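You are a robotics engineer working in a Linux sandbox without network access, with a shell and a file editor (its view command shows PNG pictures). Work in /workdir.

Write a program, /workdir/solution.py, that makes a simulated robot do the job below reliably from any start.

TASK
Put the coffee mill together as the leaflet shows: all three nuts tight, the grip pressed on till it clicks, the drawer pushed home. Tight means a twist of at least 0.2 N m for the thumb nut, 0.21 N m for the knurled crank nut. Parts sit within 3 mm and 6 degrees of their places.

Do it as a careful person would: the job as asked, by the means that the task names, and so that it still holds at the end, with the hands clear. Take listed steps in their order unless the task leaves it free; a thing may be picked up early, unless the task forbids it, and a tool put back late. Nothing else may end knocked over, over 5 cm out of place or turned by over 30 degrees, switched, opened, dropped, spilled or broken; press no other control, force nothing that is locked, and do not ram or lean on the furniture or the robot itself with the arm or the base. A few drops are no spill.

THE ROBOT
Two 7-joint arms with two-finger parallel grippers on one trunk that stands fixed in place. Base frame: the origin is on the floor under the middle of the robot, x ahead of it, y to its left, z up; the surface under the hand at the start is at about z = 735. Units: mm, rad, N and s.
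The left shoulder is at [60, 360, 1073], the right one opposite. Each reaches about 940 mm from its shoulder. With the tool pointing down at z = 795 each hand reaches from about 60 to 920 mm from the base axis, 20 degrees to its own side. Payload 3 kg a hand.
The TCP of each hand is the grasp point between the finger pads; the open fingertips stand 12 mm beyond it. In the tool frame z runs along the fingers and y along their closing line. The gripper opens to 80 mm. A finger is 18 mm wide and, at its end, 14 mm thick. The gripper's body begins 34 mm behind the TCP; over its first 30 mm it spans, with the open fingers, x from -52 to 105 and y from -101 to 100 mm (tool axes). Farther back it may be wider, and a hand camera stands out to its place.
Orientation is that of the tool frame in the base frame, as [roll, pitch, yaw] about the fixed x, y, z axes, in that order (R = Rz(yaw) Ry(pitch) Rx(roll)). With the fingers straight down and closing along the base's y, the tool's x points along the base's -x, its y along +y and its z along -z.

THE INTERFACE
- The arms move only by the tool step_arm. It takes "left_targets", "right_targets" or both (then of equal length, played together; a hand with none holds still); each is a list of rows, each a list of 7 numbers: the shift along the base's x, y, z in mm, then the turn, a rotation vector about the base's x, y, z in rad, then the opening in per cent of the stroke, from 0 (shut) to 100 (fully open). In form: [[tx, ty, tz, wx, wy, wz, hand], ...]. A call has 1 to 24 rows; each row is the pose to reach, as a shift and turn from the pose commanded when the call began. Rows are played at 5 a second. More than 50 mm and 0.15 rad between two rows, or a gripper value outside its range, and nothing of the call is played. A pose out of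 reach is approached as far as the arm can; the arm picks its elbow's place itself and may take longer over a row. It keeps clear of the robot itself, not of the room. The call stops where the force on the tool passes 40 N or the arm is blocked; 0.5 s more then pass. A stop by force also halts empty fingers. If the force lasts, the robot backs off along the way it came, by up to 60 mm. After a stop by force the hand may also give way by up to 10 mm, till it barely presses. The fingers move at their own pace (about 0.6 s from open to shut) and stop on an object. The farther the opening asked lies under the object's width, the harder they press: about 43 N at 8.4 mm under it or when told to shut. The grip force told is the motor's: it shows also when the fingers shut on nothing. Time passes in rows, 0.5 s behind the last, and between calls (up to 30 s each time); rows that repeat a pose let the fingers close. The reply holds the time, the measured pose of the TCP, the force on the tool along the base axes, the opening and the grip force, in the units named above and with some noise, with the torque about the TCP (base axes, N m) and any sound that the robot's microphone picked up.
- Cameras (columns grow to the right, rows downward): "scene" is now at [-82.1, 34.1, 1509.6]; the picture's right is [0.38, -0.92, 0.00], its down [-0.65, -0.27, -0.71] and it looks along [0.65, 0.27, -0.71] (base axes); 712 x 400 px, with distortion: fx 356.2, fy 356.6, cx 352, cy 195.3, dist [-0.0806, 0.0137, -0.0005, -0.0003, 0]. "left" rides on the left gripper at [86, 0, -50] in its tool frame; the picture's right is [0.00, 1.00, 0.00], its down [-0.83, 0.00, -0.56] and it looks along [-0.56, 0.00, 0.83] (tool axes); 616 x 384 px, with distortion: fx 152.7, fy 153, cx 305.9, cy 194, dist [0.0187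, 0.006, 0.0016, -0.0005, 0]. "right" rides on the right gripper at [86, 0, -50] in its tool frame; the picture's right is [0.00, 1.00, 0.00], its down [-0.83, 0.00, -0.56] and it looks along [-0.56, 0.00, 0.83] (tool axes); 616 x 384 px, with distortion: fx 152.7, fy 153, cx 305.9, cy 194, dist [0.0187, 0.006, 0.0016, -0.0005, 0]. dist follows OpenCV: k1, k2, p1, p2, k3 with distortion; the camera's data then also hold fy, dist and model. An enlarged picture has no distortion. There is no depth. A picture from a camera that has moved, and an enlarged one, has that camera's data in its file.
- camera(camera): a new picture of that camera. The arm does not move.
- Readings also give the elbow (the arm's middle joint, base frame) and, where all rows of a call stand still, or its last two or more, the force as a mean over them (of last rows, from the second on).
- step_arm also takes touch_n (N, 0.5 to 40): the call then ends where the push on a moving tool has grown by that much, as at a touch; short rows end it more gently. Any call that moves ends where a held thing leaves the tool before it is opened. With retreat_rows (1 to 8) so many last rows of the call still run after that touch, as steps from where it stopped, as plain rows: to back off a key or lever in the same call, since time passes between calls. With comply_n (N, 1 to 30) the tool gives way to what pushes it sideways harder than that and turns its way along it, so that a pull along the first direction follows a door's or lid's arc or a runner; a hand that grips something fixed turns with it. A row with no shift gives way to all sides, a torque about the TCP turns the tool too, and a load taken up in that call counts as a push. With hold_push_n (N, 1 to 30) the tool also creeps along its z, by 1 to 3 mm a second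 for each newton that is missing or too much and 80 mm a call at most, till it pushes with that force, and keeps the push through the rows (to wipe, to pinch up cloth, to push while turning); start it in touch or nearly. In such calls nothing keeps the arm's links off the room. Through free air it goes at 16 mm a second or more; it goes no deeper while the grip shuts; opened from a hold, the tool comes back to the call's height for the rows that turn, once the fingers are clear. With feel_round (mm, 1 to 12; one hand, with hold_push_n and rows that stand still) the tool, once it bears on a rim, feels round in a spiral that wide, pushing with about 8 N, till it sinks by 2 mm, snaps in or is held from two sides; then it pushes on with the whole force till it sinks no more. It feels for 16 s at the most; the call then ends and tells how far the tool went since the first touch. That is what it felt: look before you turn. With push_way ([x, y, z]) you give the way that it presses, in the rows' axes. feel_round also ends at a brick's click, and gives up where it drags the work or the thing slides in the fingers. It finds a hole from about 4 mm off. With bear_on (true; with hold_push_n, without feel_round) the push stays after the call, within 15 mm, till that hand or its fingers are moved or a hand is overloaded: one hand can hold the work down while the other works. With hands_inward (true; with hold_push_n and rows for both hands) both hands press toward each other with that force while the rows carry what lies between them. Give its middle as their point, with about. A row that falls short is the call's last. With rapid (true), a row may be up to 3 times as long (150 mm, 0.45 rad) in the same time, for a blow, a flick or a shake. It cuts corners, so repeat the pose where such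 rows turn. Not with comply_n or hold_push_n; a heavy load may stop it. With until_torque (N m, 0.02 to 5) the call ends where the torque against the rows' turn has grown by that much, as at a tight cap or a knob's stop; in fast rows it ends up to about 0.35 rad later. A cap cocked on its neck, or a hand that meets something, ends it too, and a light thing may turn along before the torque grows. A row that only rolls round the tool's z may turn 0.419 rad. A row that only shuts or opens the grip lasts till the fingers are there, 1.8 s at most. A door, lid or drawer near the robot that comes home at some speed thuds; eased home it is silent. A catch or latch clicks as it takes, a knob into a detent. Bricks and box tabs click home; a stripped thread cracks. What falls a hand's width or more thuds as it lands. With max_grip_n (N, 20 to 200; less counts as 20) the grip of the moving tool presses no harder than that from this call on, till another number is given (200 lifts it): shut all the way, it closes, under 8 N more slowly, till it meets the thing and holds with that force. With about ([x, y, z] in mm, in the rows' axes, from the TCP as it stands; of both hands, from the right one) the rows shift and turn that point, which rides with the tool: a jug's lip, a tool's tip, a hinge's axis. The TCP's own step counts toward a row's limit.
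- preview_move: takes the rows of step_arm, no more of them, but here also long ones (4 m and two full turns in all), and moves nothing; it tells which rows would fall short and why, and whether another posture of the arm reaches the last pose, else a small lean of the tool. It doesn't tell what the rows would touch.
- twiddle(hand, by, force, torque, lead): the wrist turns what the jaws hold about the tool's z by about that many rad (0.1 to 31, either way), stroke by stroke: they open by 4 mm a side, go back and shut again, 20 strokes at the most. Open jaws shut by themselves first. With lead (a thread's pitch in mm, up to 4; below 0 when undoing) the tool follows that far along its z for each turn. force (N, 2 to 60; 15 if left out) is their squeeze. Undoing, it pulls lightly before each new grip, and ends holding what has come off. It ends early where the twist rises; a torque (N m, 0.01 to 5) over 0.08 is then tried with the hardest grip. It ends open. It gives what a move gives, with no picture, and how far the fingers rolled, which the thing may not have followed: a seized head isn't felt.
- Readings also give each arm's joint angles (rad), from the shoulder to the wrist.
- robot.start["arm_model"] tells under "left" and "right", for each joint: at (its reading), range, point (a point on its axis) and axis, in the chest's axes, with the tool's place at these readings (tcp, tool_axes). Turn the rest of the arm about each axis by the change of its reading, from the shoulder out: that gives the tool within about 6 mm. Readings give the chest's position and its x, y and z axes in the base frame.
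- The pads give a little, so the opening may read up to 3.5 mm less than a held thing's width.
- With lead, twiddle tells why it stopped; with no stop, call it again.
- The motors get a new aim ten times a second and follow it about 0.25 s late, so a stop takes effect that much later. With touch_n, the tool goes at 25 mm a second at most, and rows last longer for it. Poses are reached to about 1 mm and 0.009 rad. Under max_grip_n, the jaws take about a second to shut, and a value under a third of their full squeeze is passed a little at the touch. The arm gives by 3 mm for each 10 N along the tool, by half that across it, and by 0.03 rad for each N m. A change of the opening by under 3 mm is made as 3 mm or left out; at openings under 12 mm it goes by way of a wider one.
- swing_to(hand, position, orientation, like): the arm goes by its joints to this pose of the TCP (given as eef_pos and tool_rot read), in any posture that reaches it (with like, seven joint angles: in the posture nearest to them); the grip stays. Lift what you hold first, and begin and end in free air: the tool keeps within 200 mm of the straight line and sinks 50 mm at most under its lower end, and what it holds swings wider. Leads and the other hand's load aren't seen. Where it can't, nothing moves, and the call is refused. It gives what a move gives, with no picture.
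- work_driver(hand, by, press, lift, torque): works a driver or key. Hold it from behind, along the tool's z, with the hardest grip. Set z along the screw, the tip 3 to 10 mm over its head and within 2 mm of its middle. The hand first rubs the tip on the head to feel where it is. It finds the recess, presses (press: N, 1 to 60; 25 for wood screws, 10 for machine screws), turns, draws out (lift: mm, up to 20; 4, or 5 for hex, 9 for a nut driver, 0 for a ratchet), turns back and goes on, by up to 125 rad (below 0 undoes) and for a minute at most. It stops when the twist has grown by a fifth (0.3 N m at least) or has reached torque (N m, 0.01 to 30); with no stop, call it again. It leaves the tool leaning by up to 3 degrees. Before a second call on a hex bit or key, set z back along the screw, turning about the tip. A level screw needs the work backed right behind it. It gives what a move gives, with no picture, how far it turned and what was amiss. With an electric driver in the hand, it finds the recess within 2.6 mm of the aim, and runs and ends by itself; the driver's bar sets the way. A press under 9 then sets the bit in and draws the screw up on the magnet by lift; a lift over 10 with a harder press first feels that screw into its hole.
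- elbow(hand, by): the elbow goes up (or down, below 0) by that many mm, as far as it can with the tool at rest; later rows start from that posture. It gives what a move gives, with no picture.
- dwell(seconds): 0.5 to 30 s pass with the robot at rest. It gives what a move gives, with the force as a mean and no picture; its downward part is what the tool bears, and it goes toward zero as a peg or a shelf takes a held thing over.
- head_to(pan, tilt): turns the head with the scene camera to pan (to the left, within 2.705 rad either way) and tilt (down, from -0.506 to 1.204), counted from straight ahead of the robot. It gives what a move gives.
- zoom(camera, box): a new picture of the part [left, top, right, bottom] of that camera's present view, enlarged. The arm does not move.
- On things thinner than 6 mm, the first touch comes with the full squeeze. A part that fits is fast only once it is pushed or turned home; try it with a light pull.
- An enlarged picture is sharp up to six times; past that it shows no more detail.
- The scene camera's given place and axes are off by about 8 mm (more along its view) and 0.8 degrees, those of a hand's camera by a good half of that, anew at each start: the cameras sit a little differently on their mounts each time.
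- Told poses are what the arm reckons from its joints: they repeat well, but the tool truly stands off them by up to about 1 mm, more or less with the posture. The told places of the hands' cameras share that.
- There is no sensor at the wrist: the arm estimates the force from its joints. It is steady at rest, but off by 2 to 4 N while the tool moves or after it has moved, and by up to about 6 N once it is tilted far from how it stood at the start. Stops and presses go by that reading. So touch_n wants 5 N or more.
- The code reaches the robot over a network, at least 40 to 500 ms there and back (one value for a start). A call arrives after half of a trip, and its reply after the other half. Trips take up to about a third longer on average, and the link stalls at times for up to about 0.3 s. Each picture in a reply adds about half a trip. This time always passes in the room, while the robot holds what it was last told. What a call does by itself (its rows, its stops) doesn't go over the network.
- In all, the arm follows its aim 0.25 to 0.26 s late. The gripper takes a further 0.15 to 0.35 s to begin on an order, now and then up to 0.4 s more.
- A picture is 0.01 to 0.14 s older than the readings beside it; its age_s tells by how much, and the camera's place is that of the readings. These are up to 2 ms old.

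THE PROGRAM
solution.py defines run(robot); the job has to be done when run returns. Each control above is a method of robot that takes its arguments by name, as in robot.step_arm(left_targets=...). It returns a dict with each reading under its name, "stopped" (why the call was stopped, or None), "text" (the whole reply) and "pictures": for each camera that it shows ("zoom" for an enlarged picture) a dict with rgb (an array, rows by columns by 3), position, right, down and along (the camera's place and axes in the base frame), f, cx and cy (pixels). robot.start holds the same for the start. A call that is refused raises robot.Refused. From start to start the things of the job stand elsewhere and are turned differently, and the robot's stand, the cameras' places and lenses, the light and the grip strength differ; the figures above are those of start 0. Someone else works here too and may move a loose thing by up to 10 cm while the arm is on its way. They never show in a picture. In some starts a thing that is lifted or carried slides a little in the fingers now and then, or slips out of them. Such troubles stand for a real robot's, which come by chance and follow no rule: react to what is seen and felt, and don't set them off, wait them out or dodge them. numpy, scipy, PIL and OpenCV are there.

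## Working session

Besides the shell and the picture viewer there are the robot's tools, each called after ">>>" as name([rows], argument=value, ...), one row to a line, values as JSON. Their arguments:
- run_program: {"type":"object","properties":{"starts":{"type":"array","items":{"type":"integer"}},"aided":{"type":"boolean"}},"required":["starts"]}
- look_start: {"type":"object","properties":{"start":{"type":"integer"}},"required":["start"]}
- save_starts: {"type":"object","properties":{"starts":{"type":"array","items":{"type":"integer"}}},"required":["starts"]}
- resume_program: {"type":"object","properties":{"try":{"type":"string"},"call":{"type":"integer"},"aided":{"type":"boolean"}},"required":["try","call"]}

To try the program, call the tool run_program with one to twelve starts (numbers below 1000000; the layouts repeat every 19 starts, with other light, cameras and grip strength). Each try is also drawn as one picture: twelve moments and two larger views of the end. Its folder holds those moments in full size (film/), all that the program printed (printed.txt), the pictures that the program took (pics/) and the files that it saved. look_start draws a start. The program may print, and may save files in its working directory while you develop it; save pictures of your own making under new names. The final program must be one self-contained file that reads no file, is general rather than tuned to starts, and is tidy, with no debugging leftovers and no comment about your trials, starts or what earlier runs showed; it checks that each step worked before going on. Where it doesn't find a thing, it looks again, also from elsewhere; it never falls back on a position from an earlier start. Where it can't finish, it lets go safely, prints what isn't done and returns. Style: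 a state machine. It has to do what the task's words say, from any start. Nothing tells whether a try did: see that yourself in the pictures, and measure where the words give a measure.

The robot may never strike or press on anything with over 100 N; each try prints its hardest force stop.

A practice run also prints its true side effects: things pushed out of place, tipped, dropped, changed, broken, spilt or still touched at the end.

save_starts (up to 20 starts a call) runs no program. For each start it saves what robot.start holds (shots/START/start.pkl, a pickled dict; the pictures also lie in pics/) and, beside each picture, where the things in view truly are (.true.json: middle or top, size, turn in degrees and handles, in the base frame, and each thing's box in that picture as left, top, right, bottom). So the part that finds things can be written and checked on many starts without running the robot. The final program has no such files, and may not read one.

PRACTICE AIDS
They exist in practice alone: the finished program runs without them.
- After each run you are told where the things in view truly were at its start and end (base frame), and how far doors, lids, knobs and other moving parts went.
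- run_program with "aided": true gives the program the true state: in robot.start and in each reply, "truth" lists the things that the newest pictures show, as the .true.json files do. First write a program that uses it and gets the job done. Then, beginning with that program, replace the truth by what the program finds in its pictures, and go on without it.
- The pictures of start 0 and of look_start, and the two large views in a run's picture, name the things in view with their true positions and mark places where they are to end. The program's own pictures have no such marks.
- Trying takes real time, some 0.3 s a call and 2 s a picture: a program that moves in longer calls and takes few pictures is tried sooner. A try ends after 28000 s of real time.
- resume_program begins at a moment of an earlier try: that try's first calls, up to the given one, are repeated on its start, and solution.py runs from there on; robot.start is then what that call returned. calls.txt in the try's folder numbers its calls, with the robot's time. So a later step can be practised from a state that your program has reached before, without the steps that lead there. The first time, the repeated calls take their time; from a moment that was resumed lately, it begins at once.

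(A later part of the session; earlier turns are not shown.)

```bash
cd /workdir && cat src/g_job.py
```

```text
# ---------------------------------------------------------------- planning, looking and handling

IN_HAND = np.array([3, 0.3, 3, 0.02, 0.1, 0.02])
FIXED = (0.15, 0.15, 0.15, 0.002, 0.002, 0.002)
ON_SEAT = (0.7, 0.7, 3, 0.03, 0.03, 0.05)
THREAD_PITCH, STROKE = 1.0, 0.6
THUMB_TWIST, SNUG_TWIST, CRANK_TWIST = 0.32, 0.25, 0.5


class Lost(Trouble):
    """A thing is not where it was thought to be."""

    def __init__(self, thing, how="is not where it was"):
        super().__init__(f"the {thing.kind} {how}")
        self.thing = thing


class Awry(Trouble):
    """A held part has shifted so far that its pose is not known."""


class Plan(NamedTuple):
    cost: float
    arm: Arm = None
    grasp: Grasp = None
    goal: np.ndarray = None     # the seat, in the frame of what the part sits on, or a place on the table
    direct: bool = True


def best_of(plans):
    return min([Plan(np.inf), *plans], key=lambda plan: plan.cost)


class Skills:
    def __init__(self, robot):
        self.robot, self.reading = robot, robot.start
        self.arms = [Arm(self, "left"), Arm(self, "right")]
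        self.things = {}
        self.top, self.missing, self.snapped = None, [], False

    def call(self, name, **arguments):
        try:
            reply = getattr(self.robot, name)(**arguments)
        except self.robot.Refused as refusal:
            raise Trouble(f"the robot refused: {refusal}")
        if "left_eef_pos" in reply:
            self.reading = reply
        self.snapped |= any(line.startswith("heard") and ("snap" in line or "click" in line) for line in reply["text"].splitlines())
        return reply

    def standing(self, *without):
        """The things whose places are known."""
        return [thing for thing in self.things.values()
                if thing not in without and (thing.on_mill or thing not in self.missing)]

    def cloud(self, *without):
        return np.vstack([thing.cloud for thing in self.standing(*without) if thing.held is None])

    def other(self, arm):
        return self.arms[arm is self.arms[0]]

    def base(self, part):
        return self.things[STEPS[part.name][0]]

    def park(self, arm):
        arm.cramped = False
        try:
            if arm.off(arm.rest) > 30:
                arm.move(*route(arm, arm.rest, self.cloud()), arm.rest, within=15)
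        except Trouble:
            if arm.load or not arm.cramped:
                raise
            arm.swing_to_rest()

    def travel(self, arm, goal):
        """Takes a hand to a pose, coming down slowly; the other arm gets out of the way first."""
        if "helper" not in self.things:
            self.park(self.other(arm))
            if arm.cramped and not arm.load:
                self.park(arm)
        if arm.off(arm.rest) < 30:
            arm.raise_elbow()
        arm.move(*route(arm, goal, self.cloud()), within=20)
        if arm.off(goal) > 1.5:
            arm.move(goal, pace=12, touch_n=15)

    # ------------------------------------------------------------ planning

    def make_plan(self, part):
        """The best way to fit a part, or else to set it down so that it can be taken up better."""
        cloud, how, known = self.cloud(part), part.handling, {}

        def cost(arm, T, grasp, wider=15, least=3.0, rises=(0, 45, 100)):
            T, opening = T @ grasp.T, grasp.width + wider
            key = (arm.side, opening, (np.round(T, 2) + 0.0).tobytes())
            if key not in known:
                known[key] = trouble_at(arm, T, opening, cloud, least, rises) + tilt_of(T @ DOWN)
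            return known[key]

        def seatings(arm, grasp):
            for turn in ROUND if tipped(part.T) else how.turns:
                seat = STEPS[part.name][1] @ flat(yaw=turn)
                T = self.base(part).T @ seat
                if part.kind == "drawer":
                    yield Plan(cost(arm, T @ flat(y=-DRAWER_CLEAR), grasp)
                               + cost(arm, T @ flat(y=-DRAWER_HELD), grasp, rises=(0, 45)), arm, grasp, seat)
                else:
                    yield Plan(cost(arm, raised(T, max(how.deep, 0) + 3), grasp, 8, 0.2), arm, grasp, seat)

        def rightings(arm, grasp):
            """Ways to set a tipped part down so that it falls upright, or from its head onto its side."""
            for pitch in PITCHES + (0.97,):
                T = grounded(part.shape, hold(pitch=pitch) @ inv(grasp.T), TABLE)
                T = raised(T, max(0, 3.5 - over_table(T @ grasp.T, 0)))
                short = abs(tilt_of(T) - (PI / 2 if tilt_of(part.T) > 2.2 else 0))
                for spot, yaw in product(spots[:3], ROUND[::2]) if short < 0.4 else ():
                    goal = flat(*spot, 0, yaw) @ T
                    yield Plan(cost(arm, goal, grasp) + 14 * max(0, short - 0.17), arm, grasp, goal, False)

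        def finish(T):
            return best_of(plan._replace(cost=plan.cost + cost(plan.arm, T, plan.grasp)) for plan in endings)

        spots = list(self.free_spots(part, cloud))
        grasps, carries, ways = how.grasps, how.carries, seatings
        if tipped(part.T):
            grasps, carries, ways = part.turning_grasps(), [], seatings if part.kind == "spindle" else rightings
        endings = [plan for plan in (best_of(ways(arm, grasp)) for arm in self.arms for grasp in grasps) if plan.arm]
        best = finish(part.T)
        if best.cost < 9 or not endings or part.kind == "spindle" and not tipped(part.T):
            return best
        takes = [Plan(cost(arm, part.T, grasp) + 3 * (grasp.width < 10), arm, grasp) for arm in self.arms for grasp in grasps + carries]
        takes = sorted((plan for plan in takes if np.isfinite(plan.cost)), key=lambda plan: plan.cost)[:6]
        relay = Plan(np.inf)
        for spot, yaw in product(spots, ROUND[::2]):
            T = flat(*spot, 0, yaw) @ part.set_on_table(tipped(part.T))
            then = finish(T).cost
            if then < min(relay.cost, best.cost - 3):
                relay = best_of([relay] + [Plan(take.cost + cost(take.arm, T, take.grasp) + then, take.arm, take.grasp, T, False)
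                                           for take in takes])
        return relay if relay.arm else best

    def rate_spots(self, part, cloud, spots):
        """How roomy and how handy for both arms places on the table are, and whether the part fits there."""
        radius = np.linalg.norm((part.cloud - part.middle)[:, :2], axis=1).max()
        room = cKDTree(cloud[:, :2]).query(spots)[0] - radius
        tall = cKDTree(cloud[cloud[:, 2] > TABLE + 40, :2]).query(spots)[0]
        edge = inside_by(self.top, spots) - radius
        far = np.max([np.linalg.norm(spots - arm.shoulder[:2], axis=-1) for arm in self.arms], 0)
        score = np.minimum(room, 50) + np.minimum(tall, 130) / 2 + np.minimum(edge, 70) - np.maximum(far, 690) / 3
        return score, (room > 15) & (edge > 15)

    def free_spots(self, part, cloud, count=5):
        (x0, y0), (x1, y1) = self.top.min(0), self.top.max(0)
        spots = np.stack(np.meshgrid(np.arange(x0, x1, 15), np.arange(y0, y1, 15)), -1).reshape(-1, 2)
        score, fits = self.rate_spots(part, cloud, spots)
        score[~fits] = -np.inf
        while count and np.isfinite(score.max()):
            spot, count = spots[score.argmax()], count - 1
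            score[np.linalg.norm(spots - spot, axis=1) < 80] = -np.inf
            yield spot

    def topple_plan(self, part):
        """The best stroke of the shut fingertips that tips a part over towards its foot."""
        others, cloud, points, plans = self.cloud(part), self.cloud(), part.cloud, []
        across, centre = part.T[:3, np.ptp(part.shape.ends, axis=0)[:2].argmin()], points.mean(0)
        for way in unit(np.array([-part.T[:3, 2]] if tilt_of(part.T) < 2.2 else [across, -across]) * (1, 1, 0)):
            hinge, ahead = np.cross((0, 0, 1), way), (points - centre) @ way
            band = abs((points - centre) @ hinge) < 9
            top, foot = points[band, 2].max(), ahead[points[:, 2] < points[:, 2].min() + 1.5].max()
            height = top - 0.15 * (top - TABLE)
            contact = np.r_[(centre + way * ahead[band & (points[:, 2] > height)].min())[:2], height]
            pivot = flat(*(centre + way * foot)[:2], TABLE)
            swept = np.vstack([apply(about(pivot, share * min(tilt_of(part.T), PI / 2) * hinge), points) for share in (0.4, 0.7, 1)])
            if (cKDTree(others).query(swept)[0] < 2.5).mean() > 0.005 or inside_by(self.top, swept).min() < 0:
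                continue
            angles = np.linspace(0, np.arctan2(foot, centre[2] - TABLE) + 0.45, 4)
            path = [contact - 12 * way] + [apply(about(pivot, angle * hinge), contact) for angle in angles]
            for arm, yaw, pitch in product(self.arms, ROUND[::6] + np.arctan2(way[1], way[0]), PITCHES):
                hand = hold(yaw=yaw, pitch=pitch)
                stroke = [pose(point - fingertips(hand, way - (0, 0, 1))) @ hand for point in path]
                plans.append(Plan(trouble_at(arm, stroke[0], 0, cloud, 2) + trouble_at(arm, stroke[-1], 0, others, 2, (0, 45))
                                  + 2 * abs(pitch) + 2 * abs(hand[:3, 1] @ way), arm, goal=stroke))
        return best_of(plans)

    def shove_plan(self, part):
        """The best stroke of the shut fingertips that pushes a hemmed-in part towards open table."""
        others, cloud, points, middle = self.cloud(part), self.cloud(), part.cloud[:, :2], part.middle[:2]
        tree, plans, steps = cKDTree(others[:, :2]), [], np.arange(0, 130, 10)
        for heading in ROUND:
            way, side = rot((0, 0, heading))[:2, :2].T
            path = points + way * steps[:, None, None]
            edge, brushes = inside_by(self.top, path).min(1), np.cumsum((tree.query(path)[0] < 3).mean(1))
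            worth = self.rate_spots(part, others, middle + way * steps[:, None])[0]
            gain = np.where((edge >= min(20, edge[0])) & (brushes < 0.6), (worth - worth[0]) / 5 - 6 * brushes, 0)
            behind = ((points - middle)[abs((points - middle) @ side) < 12] @ way).min() - 21
            for arm, yaw, pitch in product(self.arms, ROUND[::2], PITCHES) if gain.max() > 0 else ():
                start = hold(*middle + behind * way, TABLE + 17, yaw, pitch)
                cost = trouble_at(arm, start, 0, cloud, 2)
                for k in range(3, len(steps), 3) if np.isfinite(cost) else ():
                    end = flat(*(steps[k] + 10) * way) @ start
                    if gain[k] <= 0 or not np.isfinite(trouble_at(arm, end, 0, others, 2, (0,))):
                        break
                    plans.append(Plan(cost / 2 - gain[k], arm, goal=(start, end)))
        return best_of(plans)

    def give_way_plan(self, case):
        """The best stroke of the shut fingertips that pushes the mill away from the part that is wanted."""
        cloud, plans = self.cloud(), []

        def gap(shift):
            return PLINTH.distance(apply(inv(pose(shift) @ case.T), self.part.cloud)).min()

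        for heading, far in product(ROUND, (40, 70)) if gap((0, 0, 0)) < 60 else ():
            way = rot((0, 0, heading))[:, 0]
            square, gain = abs(way @ case.T[:3, :2]), gap(far * way) - gap(0 * way)
            if square.max() > 0.85 and gain > 15 and self.slides_freely(far * way[:2]):
                T = pose(far * way) @ case.T
                contact = apply(case.T, (0, 0, DECK - 18)) - way / (square / (73.9, 57.8)).max()
                worth = gain / 8 - self.mill_cost(T)
                for arm, yaw, pitch in product(self.arms, ROUND[::6] + heading, PITCHES):
                    hand = hold(yaw=yaw, pitch=pitch)
                    start, touch, end = (pose(contact + s * way - fingertips(hand, way)) @ hand for s in (-14, 0, far))
                    plans.append(Plan(trouble_at(arm, start, 0, cloud, 2) + strain(arm, end) - worth
                                      + trouble_at(arm, touch, 0, cloud[cloud[:, 2] > TABLE + DECK + 3], 6), arm, goal=(start, end)))
        return best_of(plans)

    def mill_cost(self, T):
        """How awkward a place for the mill is: for the arms' reach, and for putting the drawer in."""
        near, far = sorted(np.linalg.norm(arm.shoulder[:2] - T[:2, 3]) for arm in self.arms)
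        fixed = np.vstack([self.things[name].cloud for name in ("leaflet", "block")])
        front = min(trouble_at(arm, T @ STEPS["drawer"][1] @ flat(y=-DRAWER_CLEAR) @ grasp.T, 72, fixed, 3)
                    for arm in self.arms for grasp in HANDLING["drawer"].grasps)
        return max(0, near - 680) / 8 + max(0, far - 960) / 8 + min(front, 20)

    def slides_freely(self, shift):
        """Whether the mill can be slid that far over the table without meeting anything."""
        case, loose = self.things["case"], self.cloud(*[thing for thing in self.things.values() if thing.on_mill])
        room = [PLINTH.distance(apply(inv(flat(*s * shift) @ case.T), loose)) for s in np.linspace(0, 1, 9)]
        return (inside_by(self.top, apply(flat(*shift) @ case.T, corners_of(PLINTH))).min() > 10
                and (np.min(room, 0) > np.minimum(12, room[0] - 1)).all())

    def way_down(self, arm):
        """A plan to put the load out of the hand: the spindle into its block, any other part onto the table."""
        part, cloud = arm.load, self.cloud()
        if part.kind == "spindle":
            places = [raised(self.things["block"].T, BLOCK)]
        else:
            places = [flat(*spot) @ part.set_on_table(tipped(part.T)) for spot in self.free_spots(part, cloud)]
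        goals = [about(flat(*middle_of(part.shape, T)), (0, 0, yaw)) @ T for T in places for yaw in ROUND[::2]]
        return best_of(Plan(trouble_at(arm, raised(T, 3) @ inv(part.held), arm.width + 14, cloud, 3), arm, goal=T, direct=False)
                       for T in goals)

    def vantage(self, arms, point, far, earlier=(), side=None):
        """Brings a hand's camera to look at a point from that far, by choice from one side and not as it did earlier."""
        cloud, plans = self.cloud(), []
        for arm, yaw, pitch in product(arms, ROUND[::2], (0, 0.35)):
            T = hold(*point, yaw, pitch) @ flat(far / 6 - 28, 0, -far)
            eye = (T @ arm.mount)[:3, 3]
            hidden = to_segment(cloud, eye, point + 30 * unit(eye - point)).min() < 15
            hidden += 2 * (side is not None and unit(eye - point) @ side < 0.15)
            stale = sum(max(0, 1 - np.linalg.norm(eye - view.T[:3, 3]) / 250) for view in earlier)
            way = np.linalg.norm((T - arm.T)[:3, 3]) / 400
            plans.append(Plan(trouble_at(arm, T, 80, cloud, 10, (0, 30)) + 4 * hidden + 6 * stale + pitch + way, arm, goal=T))
        _, arm, _, T, _ = best_of(plans)
        if arm:
            arm.opening = arm.opening if arm.load else 80
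            self.travel(arm, T)
        return arm

    def mill_shift(self, helper):
        """The shortest free slide over the table that brings the crank's end within the helping hand's reach."""
< truncated lines 274-493 >
...w], (way, 0 * way), out / 2 + 4, 1, turns)
        T, share = best_fit(part.shape, starts[:2], [view], spread)
        note(f"inspect {part.name} {share:.2f}", inv(seat) @ T)
        if share < 0.42:
            raise Lost(part, "is not in its seat")
        part.T = T
        return (T - seat)[:3, 3] @ way

    def look_again(self, arm, part, seat):
        """Looks from other sides for a part that was not seen in its seat; tells whether it is there."""
        earlier = [arm.picture(part.middle, 50)]
        for _ in range(2):
            with suppress(Lost):
                if self.vantage([arm], part.middle, 110, earlier):
                    earlier.append(arm.picture(part.middle, 50))
                    self.inspect(arm, part, seat)
                    return True
        return False

    # ------------------------------------------------------------ handling

    def get_clear(self, arm):
        """Lifts a hand from whatever it was doing; a drawer is first drawn out of the case."""
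        part, case = arm.load, self.things["case"]
        if arm.off(arm.rest) > 30:
            if not part:
                arm.jaws(min(max(arm.opening, arm.width + 10), 80))
            elif part.kind == "drawer":
                x, y, z = (inv(case.T @ STEPS["drawer"][1]) @ arm.T @ part.held)[:3, 3]
                if abs(x) < 15 and z < 15 and -100 < y < 0:
                    arm.go(flat(*(-100 - y) * case.T[:2, 1]) @ arm.T, pace=5)
            arm.go(arm.over(arm.T, TABLE + 230), pace=12)
        self.free_crank(self.other(arm))

    def hover(self, part, grasp, extra=0):
        """The hand's pose over a grasp, with the fingertips just clear of the part."""
        T = part.T @ grasp.T
        return raised(T, part.cloud[:, 2].max() + 18 - T[2, 3] + extra)

    def approach(self, arm, part, grasp):
        """Looks closely at a part and what the hand will pass; returns the view and how far any of them was off."""
        arm.opening = grasp.width + 15
        self.travel(arm, self.hover(part, grasp, 60))
        near = [thing for thing in self.standing(part, self.things["leaflet"]) if not thing.sighted
                and np.delete(gaps(arm, part.T @ grasp.T, arm.opening, thing.cloud), -4).min() < 14]
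        before = [thing.cloud for thing in (part, *near)]
        view = self.locate(arm, part)
        for thing in near:
            with suppress(Lost):
                self.locate(arm, thing)
        return view, max(abs(thing.cloud - cloud).max() for thing, cloud in zip((part, *near), before))

    def pick(self, arm, part, grasp, earlier):
        arm.move(self.hover(part, grasp), pace=12, touch_n=12)
        self.locate(arm, part, [earlier])
        if arm.go(part.T @ grasp.T, pace=5, touch_n=9):
            raise Lost(part, "is not free to be taken")
        arm.jaws(0)
        if abs(arm.width - grasp.width) > 2.5:
            raise Lost(part, "is not between the fingers")
        part.held, part.width, part.share, arm.load = inv(arm.T) @ part.T, arm.width, 0.85, part
        if part.kind != "hopper":
            view = self.portrait(arm, part, part.T)
            T, share = refine(part.shape, part.T, [view], (1, 1, 0.15, 0.01, 0.01, 0.05), pose(part.T[:3, 3]))
            part.held, part.share = inv(arm.T) @ T, max(share, 0.6)
        arm.move(raised(arm.T, 30), pace=10)
        self.check_load(arm)

    def release(self, arm, wider=9):
        part = arm.load
        part.T = arm.T @ part.held
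        part.held = arm.load = None
        arm.jaws(arm.width + wider)

    def set_down(self, arm, T):
        part = arm.load
        self.travel(arm, raised(T @ inv(part.held), 25))
        with suppress(Awry):
            self.check_load(arm)
        arm.move(raised(T @ inv(part.held), 10), pace=8, touch_n=12)
        arm.go(raised(T @ inv(part.held), -1.5), pace=2, touch_n=6)
        self.release(arm, 14)
        part.T = T
        arm.move(raised(arm.T, 60), pace=15)

    def shove(self, arm, thing, stroke):
        arm.opening = 0
        self.travel(arm, stroke[0])
        arm.go(*stroke[1:], pace=4, touch_n=18 if thing.on_mill else 10)
        moved = flat(*(arm.T - stroke[0])[:2, 3]) @ thing.T
        if thing.on_mill:
            self.shift_mill(flat(*-12 * unit((stroke[-1] - stroke[0])[:2, 3])) @ moved)
        else:
            thing.T = moved
        arm.go(pose(10 * unit((stroke[0] - stroke[-1])[:3, 3] * (1, 1, 0))) @ arm.T, pace=10)
        arm.move(raised(arm.T, 50), pace=12)

    def lower(self, arm, seat):
        """Lowers the load onto its seat; where it catches, it is lifted and tried again along a fine spiral."""
        part = arm.load
        base, how, rise = self.base(part), part.handling, part.handling.rise

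        def left():
            return (inv(base.T @ seat) @ arm.T @ part.held)[2, 3]

        self.travel(arm, raised(base.T @ seat @ inv(part.held), rise + 1))
        for pecks in (12, 25, 45):
            self.check_load(arm)
            self.sight_seat(arm, part)
            aim = spot = centre = base.T @ seat @ inv(part.held)
            arm.move(raised(aim, rise), pace=8)
            peck, caught = 0, np.inf
            while peck < pecks:
                arm.go(raised(aim, how.deep), pace=1.6, touch_n=9 if peck % 2 else 6)
                note(f"down {peck}", inv(base.T @ seat) @ arm.T @ part.held)
                if left() < how.drop:
                    break
                if left() < caught - 0.8:
                    peck, caught, centre = 0, left(), spot
                peck += 1
                spot = flat(*0.32 * peck ** 0.5 * rot((0, 0, 2.4 * peck))[0, :2]) @ centre
                aim = about(base.T @ seat, (0, 0, SWAY.get(part.kind, 0) * peck ** 0.5 * (0, 1, -1)[peck % 3])) @ spot
                arm.go(raised(aim, left() + 2.5))
            self.check_load(arm)
            note("seen", inv(base.T @ seat) @ arm.T @ part.held)
            if left() < how.drop and tilt_of(part.T) < 0.08:
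                return
            rise = min(how.rise, left() + 8)
            arm.move(raised(arm.T, rise - left()), pace=5)
        raise Trouble(f"the {part.kind} does not go onto its seat")

    def slide_in(self, arm, seat):
        """Sets the drawer's back end into the case's opening and slides it part of the way in."""
        part, case = arm.load, self.things["case"]

        def out(far, high=1.0):
            return case.T @ seat @ flat(0, -far, high) @ inv(part.held)

        self.travel(arm, out(DRAWER_CLEAR, 4))
        for _ in range(4):
            self.check_load(arm)
            self.sight_seat(arm, part)
            arm.move(out(97, 2.5), out(95), pace=8)
            arm.go(out(DRAWER_HELD), pace=3, touch_n=6)
            note("slid", inv(case.T @ seat) @ arm.T @ part.held)
            self.check_load(arm)
            self.sight_seat(arm, part)
            note("seen", inv(case.T @ seat) @ arm.T @ part.held)
            if (inv(case.T @ seat) @ part.T)[1, 3] > -DRAWER_HELD - 10:
                return
            arm.move(out(100), pace=5)
        raise Trouble("the drawer does not go into the case")

    def tighten(self, arm, nut, seat, turn):
        """Runs a nut down its thread by calls of `turn`, till it sits and the twist has risen."""
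        (grasp, width), tight = nut.handling.grasps[0], False
        for _ in range(7):
            self.travel(arm, raised(self.base(nut).T @ seat @ grasp, 32))
            left = self.inspect(arm, nut, seat)
            if tight and left < 2.5:
                return
            arm.opening, goal = width + 12, self.base(nut).T @ seat
            if arm.go(flat(*nut.T[:2, 3] - goal[:2, 3], max(left - 2, 0)) @ goal @ grasp, pace=5, touch_n=9):
                raise Trouble("the hand does not get round the nut")
            tight = turn(arm)
            arm.go(raised(arm.T, 25), pace=12)
        raise Trouble(f"the {nut.kind} nut does not come tight")

    def twiddle(self, arm):
        """Turns a thumb nut by up to three turns; tells whether it came tight."""
        stop = self.call("twiddle", hand=arm.side, by=19.0, force=35, torque=THUMB_TWIST, lead=THREAD_PITCH)["stopped"]
        arm.opening = arm.width
        arm.unwind()
        return "twist" in (stop or "") or "too hard" in (stop or "")

    def ratchet(self, arm):
        """Turns the crank nut in strokes so short that the hand stays clear of the helping one."""
        middle, wide = arm.T, arm.opening

        def stroke(twist):
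            arm.go(middle @ flat(yaw=-STROKE))
            arm.jaws(0)
            stop = arm.go(middle @ flat(z=0.4, yaw=STROKE), swing=0.12, until_torque=twist)
            note(f"stroke {twist} {stop and stop[:60]} {arm.read('wrist_torque')} {arm.force} {arm.width}", inv(middle) @ arm.T)
            arm.jaws(wide)
            return "torque" in (stop or "")

        strokes = stops = 0
        while stops < 3 and (stops or strokes < 16):
            if stops:
                stroke(CRANK_TWIST)
            stops = stops + 1 if stroke(SNUG_TWIST) else 0
            strokes += 1
        arm.go(middle)
        return stops == 3

    def crank_stop(self, arm, crank):
        """Where a hand's shut fingertips best stand in the way of the crank's end."""
        yaw, plans = arm.bearing(crank), []
        for aside in (0, -0.35, 0.35):
            if abs(wrap(yaw + aside + PI - yaw_of(crank))) > 0.33:
                goal = flat(*crank[:3, 3], yaw + aside) @ hold(-91, 0, 12, -aside, -0.9)
                plans.append(Plan(strain(arm, goal) + abs(aside), arm, goal=goal))
        return best_of(plans)

    def block_crank(self, arm):
        """Sets a hand as a stop for the crank, so that the spindle cannot turn along with its nut."""
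        goal = self.crank_stop(arm, self.things["crank"].T).goal
        if goal is None:
            raise Trouble("the free hand does not reach the crank")
        arm.opening = 0
        self.travel(arm, goal @ flat(z=-80))
        self.things["helper"] = Thing("helper", goal)
        arm.move(goal @ flat(z=-25), pace=12)
        arm.move(goal, pace=5, touch_n=12)

    def free_crank(self, arm):
        if "helper" in self.things:
            self.park(self.other(arm))
            arm.move(arm.T @ flat(z=-100), pace=12)
            del self.things["helper"]

    def sight_crank(self, arm):
        """Measures which way the crank points, from over its nut; returns the hand's pose round that nut."""
        crank, nut = self.things["crank"], self.things["knurled"]
        grasp = flat(yaw=arm.bearing(nut.T) + arm.sign * TWIST_MIDDLE) @ nut.handling.grasps[0].T
        self.travel(arm, raised(pose(nut.T[:3, 3]) @ grasp, 70))
        self.sight_mill(arm, nut.T[:3, 3])
        hub = flat(*(self.base(crank).T @ STEPS["crank"][1])[:3, 3])
        view = self.view(arm, hub[:3, 3], 95, crank)
        droops, spread = ((0,), (1, 1, 0.3, 0.004, 0.004, 0.03)) if nut.done else ((0, 0.1), (1, 1, 0.5, 0.01, 0.05, 0.03))
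        turns = [about(hub, (0, 0, yaw)) @ about(hub, (0, droop, 0)) for yaw in np.arange(0, 2 * PI, 0.03) for droop in droops]
        T, share = best_fit(crank.shape, search(crank.shape, hub, [view], XY, 1, 1, turns)[:3], [view], spread)
        if share < 0.45:
            raise Trouble("the crank is not to be seen")
        crank.T = T
        return pose(nut.T[:3, 3]) @ grasp

    def align_crank(self, arm):
        """Turns the crank by its tight nut till it lies along the bridge."""
        case, crank, wide = self.things["case"], self.things["crank"], HANDLING["knurled"].grasps[0].width + 12
        for _ in range(5):
            arm.opening = wide
            middle = self.sight_crank(arm)
            turn = wrap(yaw_of(case.T) - yaw_of(crank.T))
            note(f"crank off {np.degrees(turn):.1f}", crank.T)
            if abs(turn) < 0.04:
                crank.T = flat(*crank.T[:3, 3], yaw_of(crank.T))
                return
            arm.move(raised(middle, 30) @ flat(yaw=turn / 2), pace=12)
            if arm.go(middle @ flat(yaw=turn / 2), pace=5, touch_n=9):
                raise Trouble("the hand does not get round the nut")
            arm.jaws(0)
            arm.go(middle @ flat(yaw=-turn / 2), swing=0.08, until_torque=SNUG_TWIST)
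            arm.jaws(wide)
            arm.go(raised(arm.T, 30), pace=12)
        raise Trouble("the crank does not come to lie along the bridge")

    def drag_mill(self, arm, shift):
        """Slides the mill over the table by its bridge."""
        case, cloud = self.things["case"], self.cloud()
        grasp = min((hold(side * 31, 0, SHOULDER + 14.5, (side < 0) * PI) for side in (-1, 1)), key=lambda T: strain(arm, case.T @ T))
        arm.opening = 34
        self.travel(arm, raised(case.T @ grasp, 45))
        self.sight_mill(arm, (case.T @ grasp)[:3, 3])
        if arm.go(case.T @ grasp, pace=5, touch_n=9):
            raise Trouble("the hand does not get round the bridge")
        arm.jaws(0)
        start = arm.T
        arm.go(raised(start, 3), flat(*shift, 3) @ start, flat(*shift) @ start, pace=4)
        note(f"dragged {arm.force}", inv(start) @ arm.T)
        arm.jaws(34)
        self.shift_mill(flat(*(arm.T - start)[:2, 3]) @ case.T)
        arm.move(raised(arm.T, 45), pace=12)
        self.sight_mill(arm, (case.T @ grasp)[:3, 3])

    def press_on(self, arm, grip, seat, grasp):
        """Takes hold of the grip on its pin and presses it down, harder each time, till it clicks."""
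        arm.opening = grasp.width + 12
        self.travel(arm, raised(self.base(grip).T @ seat @ grasp.T, 40))
        left = self.inspect(arm, grip, seat)
        goal = self.base(grip).T @ seat @ grasp.T
        if arm.go(raised(goal, max(left, 0)), pace=5, touch_n=9):
            raise Trouble("the hand does not get round the grip")
        arm.jaws(0)
        for push in (13, 20, 27, 33):
            arm.go(raised(goal, -16), pace=1.2, touch_n=push)
            note(f"pressed {push} {arm.force} {self.snapped}", inv(goal) @ arm.T)
            if self.snapped:
                break
        arm.jaws(grasp.width + 12)
        arm.move(raised(arm.T, 40), pace=12)
        if not self.snapped:
            raise Trouble("the grip does not click")

    def push_home(self, arm, drawer, seat):
        """Pushes on the drawer's knob with the shut fingers till the drawer is in."""
        case = self.things["case"]
        for force in (7, 14, 25):
            home = case.T @ seat
            push = self.pushing_pose(arm, home)
            start = home @ flat(y=-np.linalg.norm((drawer.T - home)[:2, 3]) - 14) @ push
            arm.opening = 0
            self.travel(arm, start)
            arm.go(home @ flat(y=0.3 * force) @ push, pace=4, touch_n=force)
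            note(f"pushed {force}", inv(home) @ arm.T @ inv(push))
            arm.move(start, raised(start, 45), pace=12)
            self.vantage([arm], apply(home, KNOB), 150, side=-home[:3, 1])
            if self.inspect(arm, drawer, seat) < 1.5:
                return
        raise Trouble("the drawer does not go home")
```

```bash
cd /workdir && sed -n 270,497p src/g_job.py
```

```text
        return arm

    def mill_shift(self, helper):
        """The shortest free slide over the table that brings the crank's end within the helping hand's reach."""
        case = self.things["case"]
        for far, aside in product(range(0, 160, 10), (0, -0.3, 0.3, -0.6, 0.6, -0.9, 0.9)):
            shift = -far * rot((0, 0, helper.bearing(case.T) + aside))[:2, 0]
            crank = flat(*shift) @ case.T @ STEPS["spindle"][1] @ STEPS["crank"][1]
            if self.crank_stop(helper, crank).cost < 3 and (far == 0 or self.slides_freely(shift)):
                return shift
        return np.zeros(2)

    def pushing_pose(self, arm, home):
        """The pose, in the drawer's frame, in which the shut fingertips best push on its knob."""
        cloud, found = self.cloud(self.things["drawer"]), []
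        for yaw, lean in product(ROUND[abs(np.sin(ROUND)) > 0.6], (0.3, 0.45, 0.6, 0.75, 0.9)):
            T = pose(turn=rot((lean, 0, 0))) @ hold(yaw=yaw)
            T = pose(KNOB - fingertips(T, (0, 1, 0))) @ T
            found.append(Plan(2 * abs(np.cos(yaw)) + trouble_at(arm, home @ T, 0, cloud, 3, (0,))
                              + trouble_at(arm, home @ flat(y=-DRAWER_HELD - 20) @ T, 0, cloud, 3), arm, goal=T))
        if best_of(found).arm is None:
            raise Trouble("the hand has no room in front of the drawer")
        return best_of(found).goal

    # ------------------------------------------------------------ looking over the table

    def survey(self, ahead, aside):
        """Finds the table's top and what stands on it, from three stations high over it."""
        camera = camera_pose(self.robot.start["pictures"]["scene"])
        middle = camera[1, 3] + camera[1, 2] * (TABLE - camera[2, 3]) / camera[2, 2]
        main, other = self.arms if middle > 0 else self.arms[::-1]
        stations, wides = [], []
        for arm, offset in ((other, -310), (main, 390), (main, 40)):
            arm.move(arm.over(arm.T, TABLE + 350), flat(ahead, middle + main.sign * (offset + aside), TABLE + 350) @ DOWN, rest=1)
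            arm.calibrated = arm.calibrated or arm.calibrate()
            stations.append(arm.overlook())
            wides.append([arm.zoom(arm.lens.centre + (0, 50), 0.55)])
            if arm is other:
                arm.move(raised(arm.T, arm.rest[2, 3] - arm.T[2, 3]), arm.rest)
        chart = Chart(stations, (320, middle - 780), (960, middle + 780))
        wide = Chart(wides, (500, middle - 700), (1010, middle + 800))
        self.top = chart.table_top()
        chart.allowed = inside_by(self.top, chart.cells) > 8
        found = {kind: facing(T, stations) for kind, T in chart.find(["case"], 2)}
        if not found:
            raise Trouble("the case is not to be seen")
        wide.explain(SHAPES["case"], found["case"])
        found.update(wide.find(["leaflet"], 5))
        if "leaflet" not in found:
            raise Trouble("the leaflet is not to be seen")
        chart.explain(SHAPES["leaflet"], found["leaflet"])
        found.update(chart.find(["drawer", "hopper", "bridge", "stand", "crank", "ring"], 3))
        found.update(chart.find(["thumb1", "thumb2", "grip", "knurled"], 5, chart.clutter(5)))
        if "stand" in found:
            found.update(block=found["stand"], spindle=raised(found["stand"], BLOCK))
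        self.things = {name: Thing(name, found.get(name, found["case"])) for name in ("case", "leaflet", "block", *STEPS)}
        self.missing = [self.things[name] for name in STEPS if name not in found]

    def seek(self, thing):
        """Looks for a thing, first round its last place and then all over the table; tells whether it was found."""
        arms, earlier, tried = [arm for arm in self.arms if arm.load] or self.arms, [], []
        (x0, y0), (x1, y1) = self.top.min(0), self.top.max(0)
        spots = [thing.middle[:2]] * 3 + [self.things["case"].T[:2, 3]] * 2
        for spot in spots + [(0.6 * x0 + 0.4 * x1, y) for y in np.linspace(y0 + 120, y1 - 120, 5)]:
            arm = self.vantage(arms, np.r_[spot, TABLE], 320, earlier)
            if arm:
                views = arm.overlook()
                earlier.append(views[0])
                if self.spot_mill(views) if thing.kind == "case" else self.spot_part(arms, thing, views, np.array(spot), tried):
                    return True
        return False

    def spot_mill(self, views):
        case, shape = self.things["case"], self.mill()[0]
        starts = search(shape, case.T, views, XY, 120, 3, [about(case.T, (0, 0, a * 0.05)) for a in range(-6, 7)])
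        T, share = best_fit(shape, starts[:2], views, ON_TABLE)
        if share > 0.55:
            self.shift_mill(T)
        return share > 0.55

    def spot_part(self, arms, part, views, around, tried):
        """Tries what no known thing explains in these views as the part, and looks closely at the likeliest places."""
        chart = Chart([views], around - 260, around + 260)
        chart.allowed = inside_by(self.top, chart.cells) > 12
        in_block = part.kind == "spindle" and part.width is None
        for thing in self.standing(*[self.things["block"]] * in_block):
            chart.explain(thing.shape, thing.T)
        reach = np.linalg.norm(np.ptp(part.shape.ends, axis=0)) / 2
        spots = chart.clutter(6) + [middle_of(part.shape, T) * (1, 1, 0) + (0, 0, TABLE)
                                    for T in chart.guesses("stand" if part.kind == "spindle" else part.kind, 2)]
        rated = [(score - np.linalg.norm(spot[:2] - around) / 1200, middle_of(part.shape, T) if score > 0.3 else spot)
                 for spot in spots for score, T in recognise(part.kind, spot, views, 12 + reach / 3, 2.5)[:1]]
        before = len(tried)
        for _, point in sorted(rated, key=lambda pair: -pair[0]):
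            near = [np.linalg.norm(point - other) < 12 + reach / 2 for other in tried]
            if len(tried) < before + 3 and sum(near) < 2 and not any(near[before:]):
                tried.append(point)
                if self.identify(arms, part, point, reach):
                    return True
        return False

    def identify(self, arms, part, point, reach):
        """Looks closely at a point from two sides; tells whether the part is there, and takes its pose."""
        arm = self.vantage(arms, point, 70 + reach)
        if arm is None:
            return False
        first, spot = self.view(arm, point, reach + 22, part), np.r_[point[:2], TABLE]
        fits = recognise(part.kind, spot, [first], 14, 1)[:3]
        if all(score < 0.65 for score, _ in fits):
            fits += recognise(part.kind, spot, [first], 8 + reach / 2, 2, leaning=True)[:3]
        score, T = max(fits, key=lambda fit: fit[0], default=(0, part.T))
        point = middle_of(part.shape, T)
        arm = score > SURE[part.kind] - 0.03 and self.vantage(arms, point, 70 + reach, [first])
        if not arm:
            return False
        score, T = confirm(part.kind, [T for score, T in fits if score > 0.29], first, self.view(arm, point, reach + 22, part))
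        if score > SURE[part.kind]:
            part.T, part.sighted = T, True
            if part.kind == "spindle" and tilt_of(T) < 0.05:
                self.things["block"].T = raised(T, -BLOCK)
        return score > SURE[part.kind]

    # ------------------------------------------------------------ close looks

    def view(self, arm, point, radius, *subjects):
        """A close picture round a point, with all that may hide the subjects."""
        view = arm.picture(point, radius)
        if arm.load:
            arm.load.T = arm.T @ arm.load.held
        view.blinds += [(thing.shape, thing.T) for thing in self.standing(*subjects) if np.linalg.norm(thing.T[:2, 3] - point[:2]) < 220]
        return view

    def portrait(self, arm, thing, T):
        ends = thing.shape.ends
        radius = np.linalg.norm(ends[1] - ends[0]) * 0.36 + (32 if thing.kind == "knurled" else 8)
        return self.view(arm, apply(T, ends.mean(0)), radius, thing)

    def locate(self, arm, thing, earlier=()):
        """Measures where a loose thing stands; earlier views of it make that finer."""
        view, shape = self.portrait(arm, thing, thing.T), thing.shape
        turns = spins(thing.kind, thing.T)[:1 if thing.sighted else None]
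        T, share = settle(shape, search(shape, thing.T, [view], XY, 4 if earlier else 14, 1, turns)[0], [view])
        if share < 0.45 or not thing.sighted and not tinted(thing.kind, T, [view]):
            raise Lost(thing)
        if earlier and np.linalg.norm((T - thing.T)[:3, 3]) < 1.5:
            T, share = settle(shape, T, [*earlier, view], (4, 3, 2.5))
        thing.T, thing.sighted = T, True
        return view

    def check_load(self, arm):
        """Measures how the load now lies in the fingers."""
        part = arm.load
        if not arm.holds():
            raise Lost(part, "has left the fingers")
        T = arm.T @ part.held
        view = self.portrait(arm, part, T)
        pivot = arm.T @ pose((0, 0, 5))
        pinched = part.kind == "hopper"
        spread = (3, 0.6, 3, 0.1, 0.1, 0.1) if pinched else IN_HAND
        _, unmoved = refine(part.shape, T, [view], FIXED, pivot, reaches=(2.5, 2.5))
        found, share = refine(part.shape, T, [view], spread, pivot)
        if max(share, unmoved) < 0.85 * part.share:
            others = (-0.1, 0, 0.1) if pinched else (0,)
            turns = [about(pivot, (a, b, c)) for a in others for b in np.arange(-6, 7) * 0.06 for c in others]
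            starts = search(part.shape, T, [view], arm.T[:3, [0, 2]].T, 8, 1, turns)[:3]
            found, share = best_fit(part.shape, [found] + starts, [view], spread, pivot)
        if max(share, unmoved) < 0.5 * part.share:
            raise Awry(f"the {part.kind} lies awry in the fingers")
        if share > unmoved + 0.06:
            part.held = inv(arm.T) @ found
        part.T = arm.T @ part.held

    def mill(self):
        """The shape of the case with the parts that stand still on it, and these things."""
        mounted = [thing for thing in self.things.values() if thing.on_mill and thing.kind not in ("crank", "grip")]
        return Solid(*[Placed(thing.shape, inv(self.things["case"].T) @ thing.T) for thing in mounted]), mounted

    def sight_mill(self, arm, point):
        """Measures where the mill now stands, from a picture that holds its middle and a point."""
        case, (shape, mounted) = self.things["case"], self.mill()
        middle = apply(case.T, (0, 0, DECK))
        view = self.view(arm, (point + middle) / 2, 55 + np.linalg.norm(point - middle) / 3, *mounted)
        spread = (2, 2, 0.25, 0.001, 0.001, 0.03)
        T, share = refine(shape, case.T, [view], spread)
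        if share < 0.68:
            starts = search(shape, case.T, [view], XY, 15, 1.5, [about(case.T, (0, 0, a * 0.04)) for a in range(-4, 5)])
            T, share = best_fit(shape, [T] + starts[:2], [view], spread)
        if share < 0.5:
            raise Lost(case)
        self.shift_mill(T)
        case.sighted = True

    def shift_mill(self, T):
        change = T @ inv(self.things["case"].T)
        for thing in self.things.values():
            if thing.on_mill:
                thing.T = change @ thing.T

    def sight_seat(self, arm, part):
        """Measures where a part's seat now is."""
        base = self.base(part)
        point = (base.T @ STEPS[part.name][1])[:3, 3] + (0, 0, 12)
        self.sight_mill(arm, point)
        if base.kind == "crank" or part.kind == "crank" and arm.load:
            radius, step = (45, 0.02) if base.kind == "crank" else (17, 0.05)
            view = self.view(arm, point, radius, base)
            starts = search(base.shape, base.T, [view], XY, 0.5, 0.5, [about(base.T, (0, 0, a * step)) for a in range(-15, 16)])
            T, share = best_fit(base.shape, starts[:3], [view], (0.3, 0.3, 0.3, 0.005, 0.005, 1.5 * step))
            if share < 0.4:
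                raise Trouble(f"the {base.kind} is not to be seen")
            base.T = T

    def inspect(self, arm, part, seat):
        """Measures how far out of its seat a part that was let go stands."""
        self.sight_seat(arm, part)
        seat = self.base(part).T @ seat
        way = -seat[:3, 1] if part.kind == "drawer" else seat[:3, 2]
        out = max((part.T - seat)[:3, 3] @ way, 0)
        start = pose(way * out / 2) @ seat @ flat(yaw=yaw_of(inv(seat) @ part.T))
        view = self.portrait(arm, part, start)
        spread = (0.7, 3, 0.7, 0.01, 0.01, 0.02) if part.kind == "drawer" else ON_SEAT
        droops = [about(start, (0, a, 0)) for a in np.arange(0, 0.19 if part.kind == "crank" else 0.01, 0.02)]
        turns = spins(part.kind, start) if part.kind == "spindle" else droops
        starts = search(part.shape, start, [view], (way, 0 * way), out / 2 + 4, 1, turns)
        T, share = best_fit(part.shape, starts[:2], [view], spread)
        note(f"inspect {part.name} {share:.2f}", inv(seat) @ T)
        if share < 0.42:
            raise Lost(part, "is not in its seat")
```

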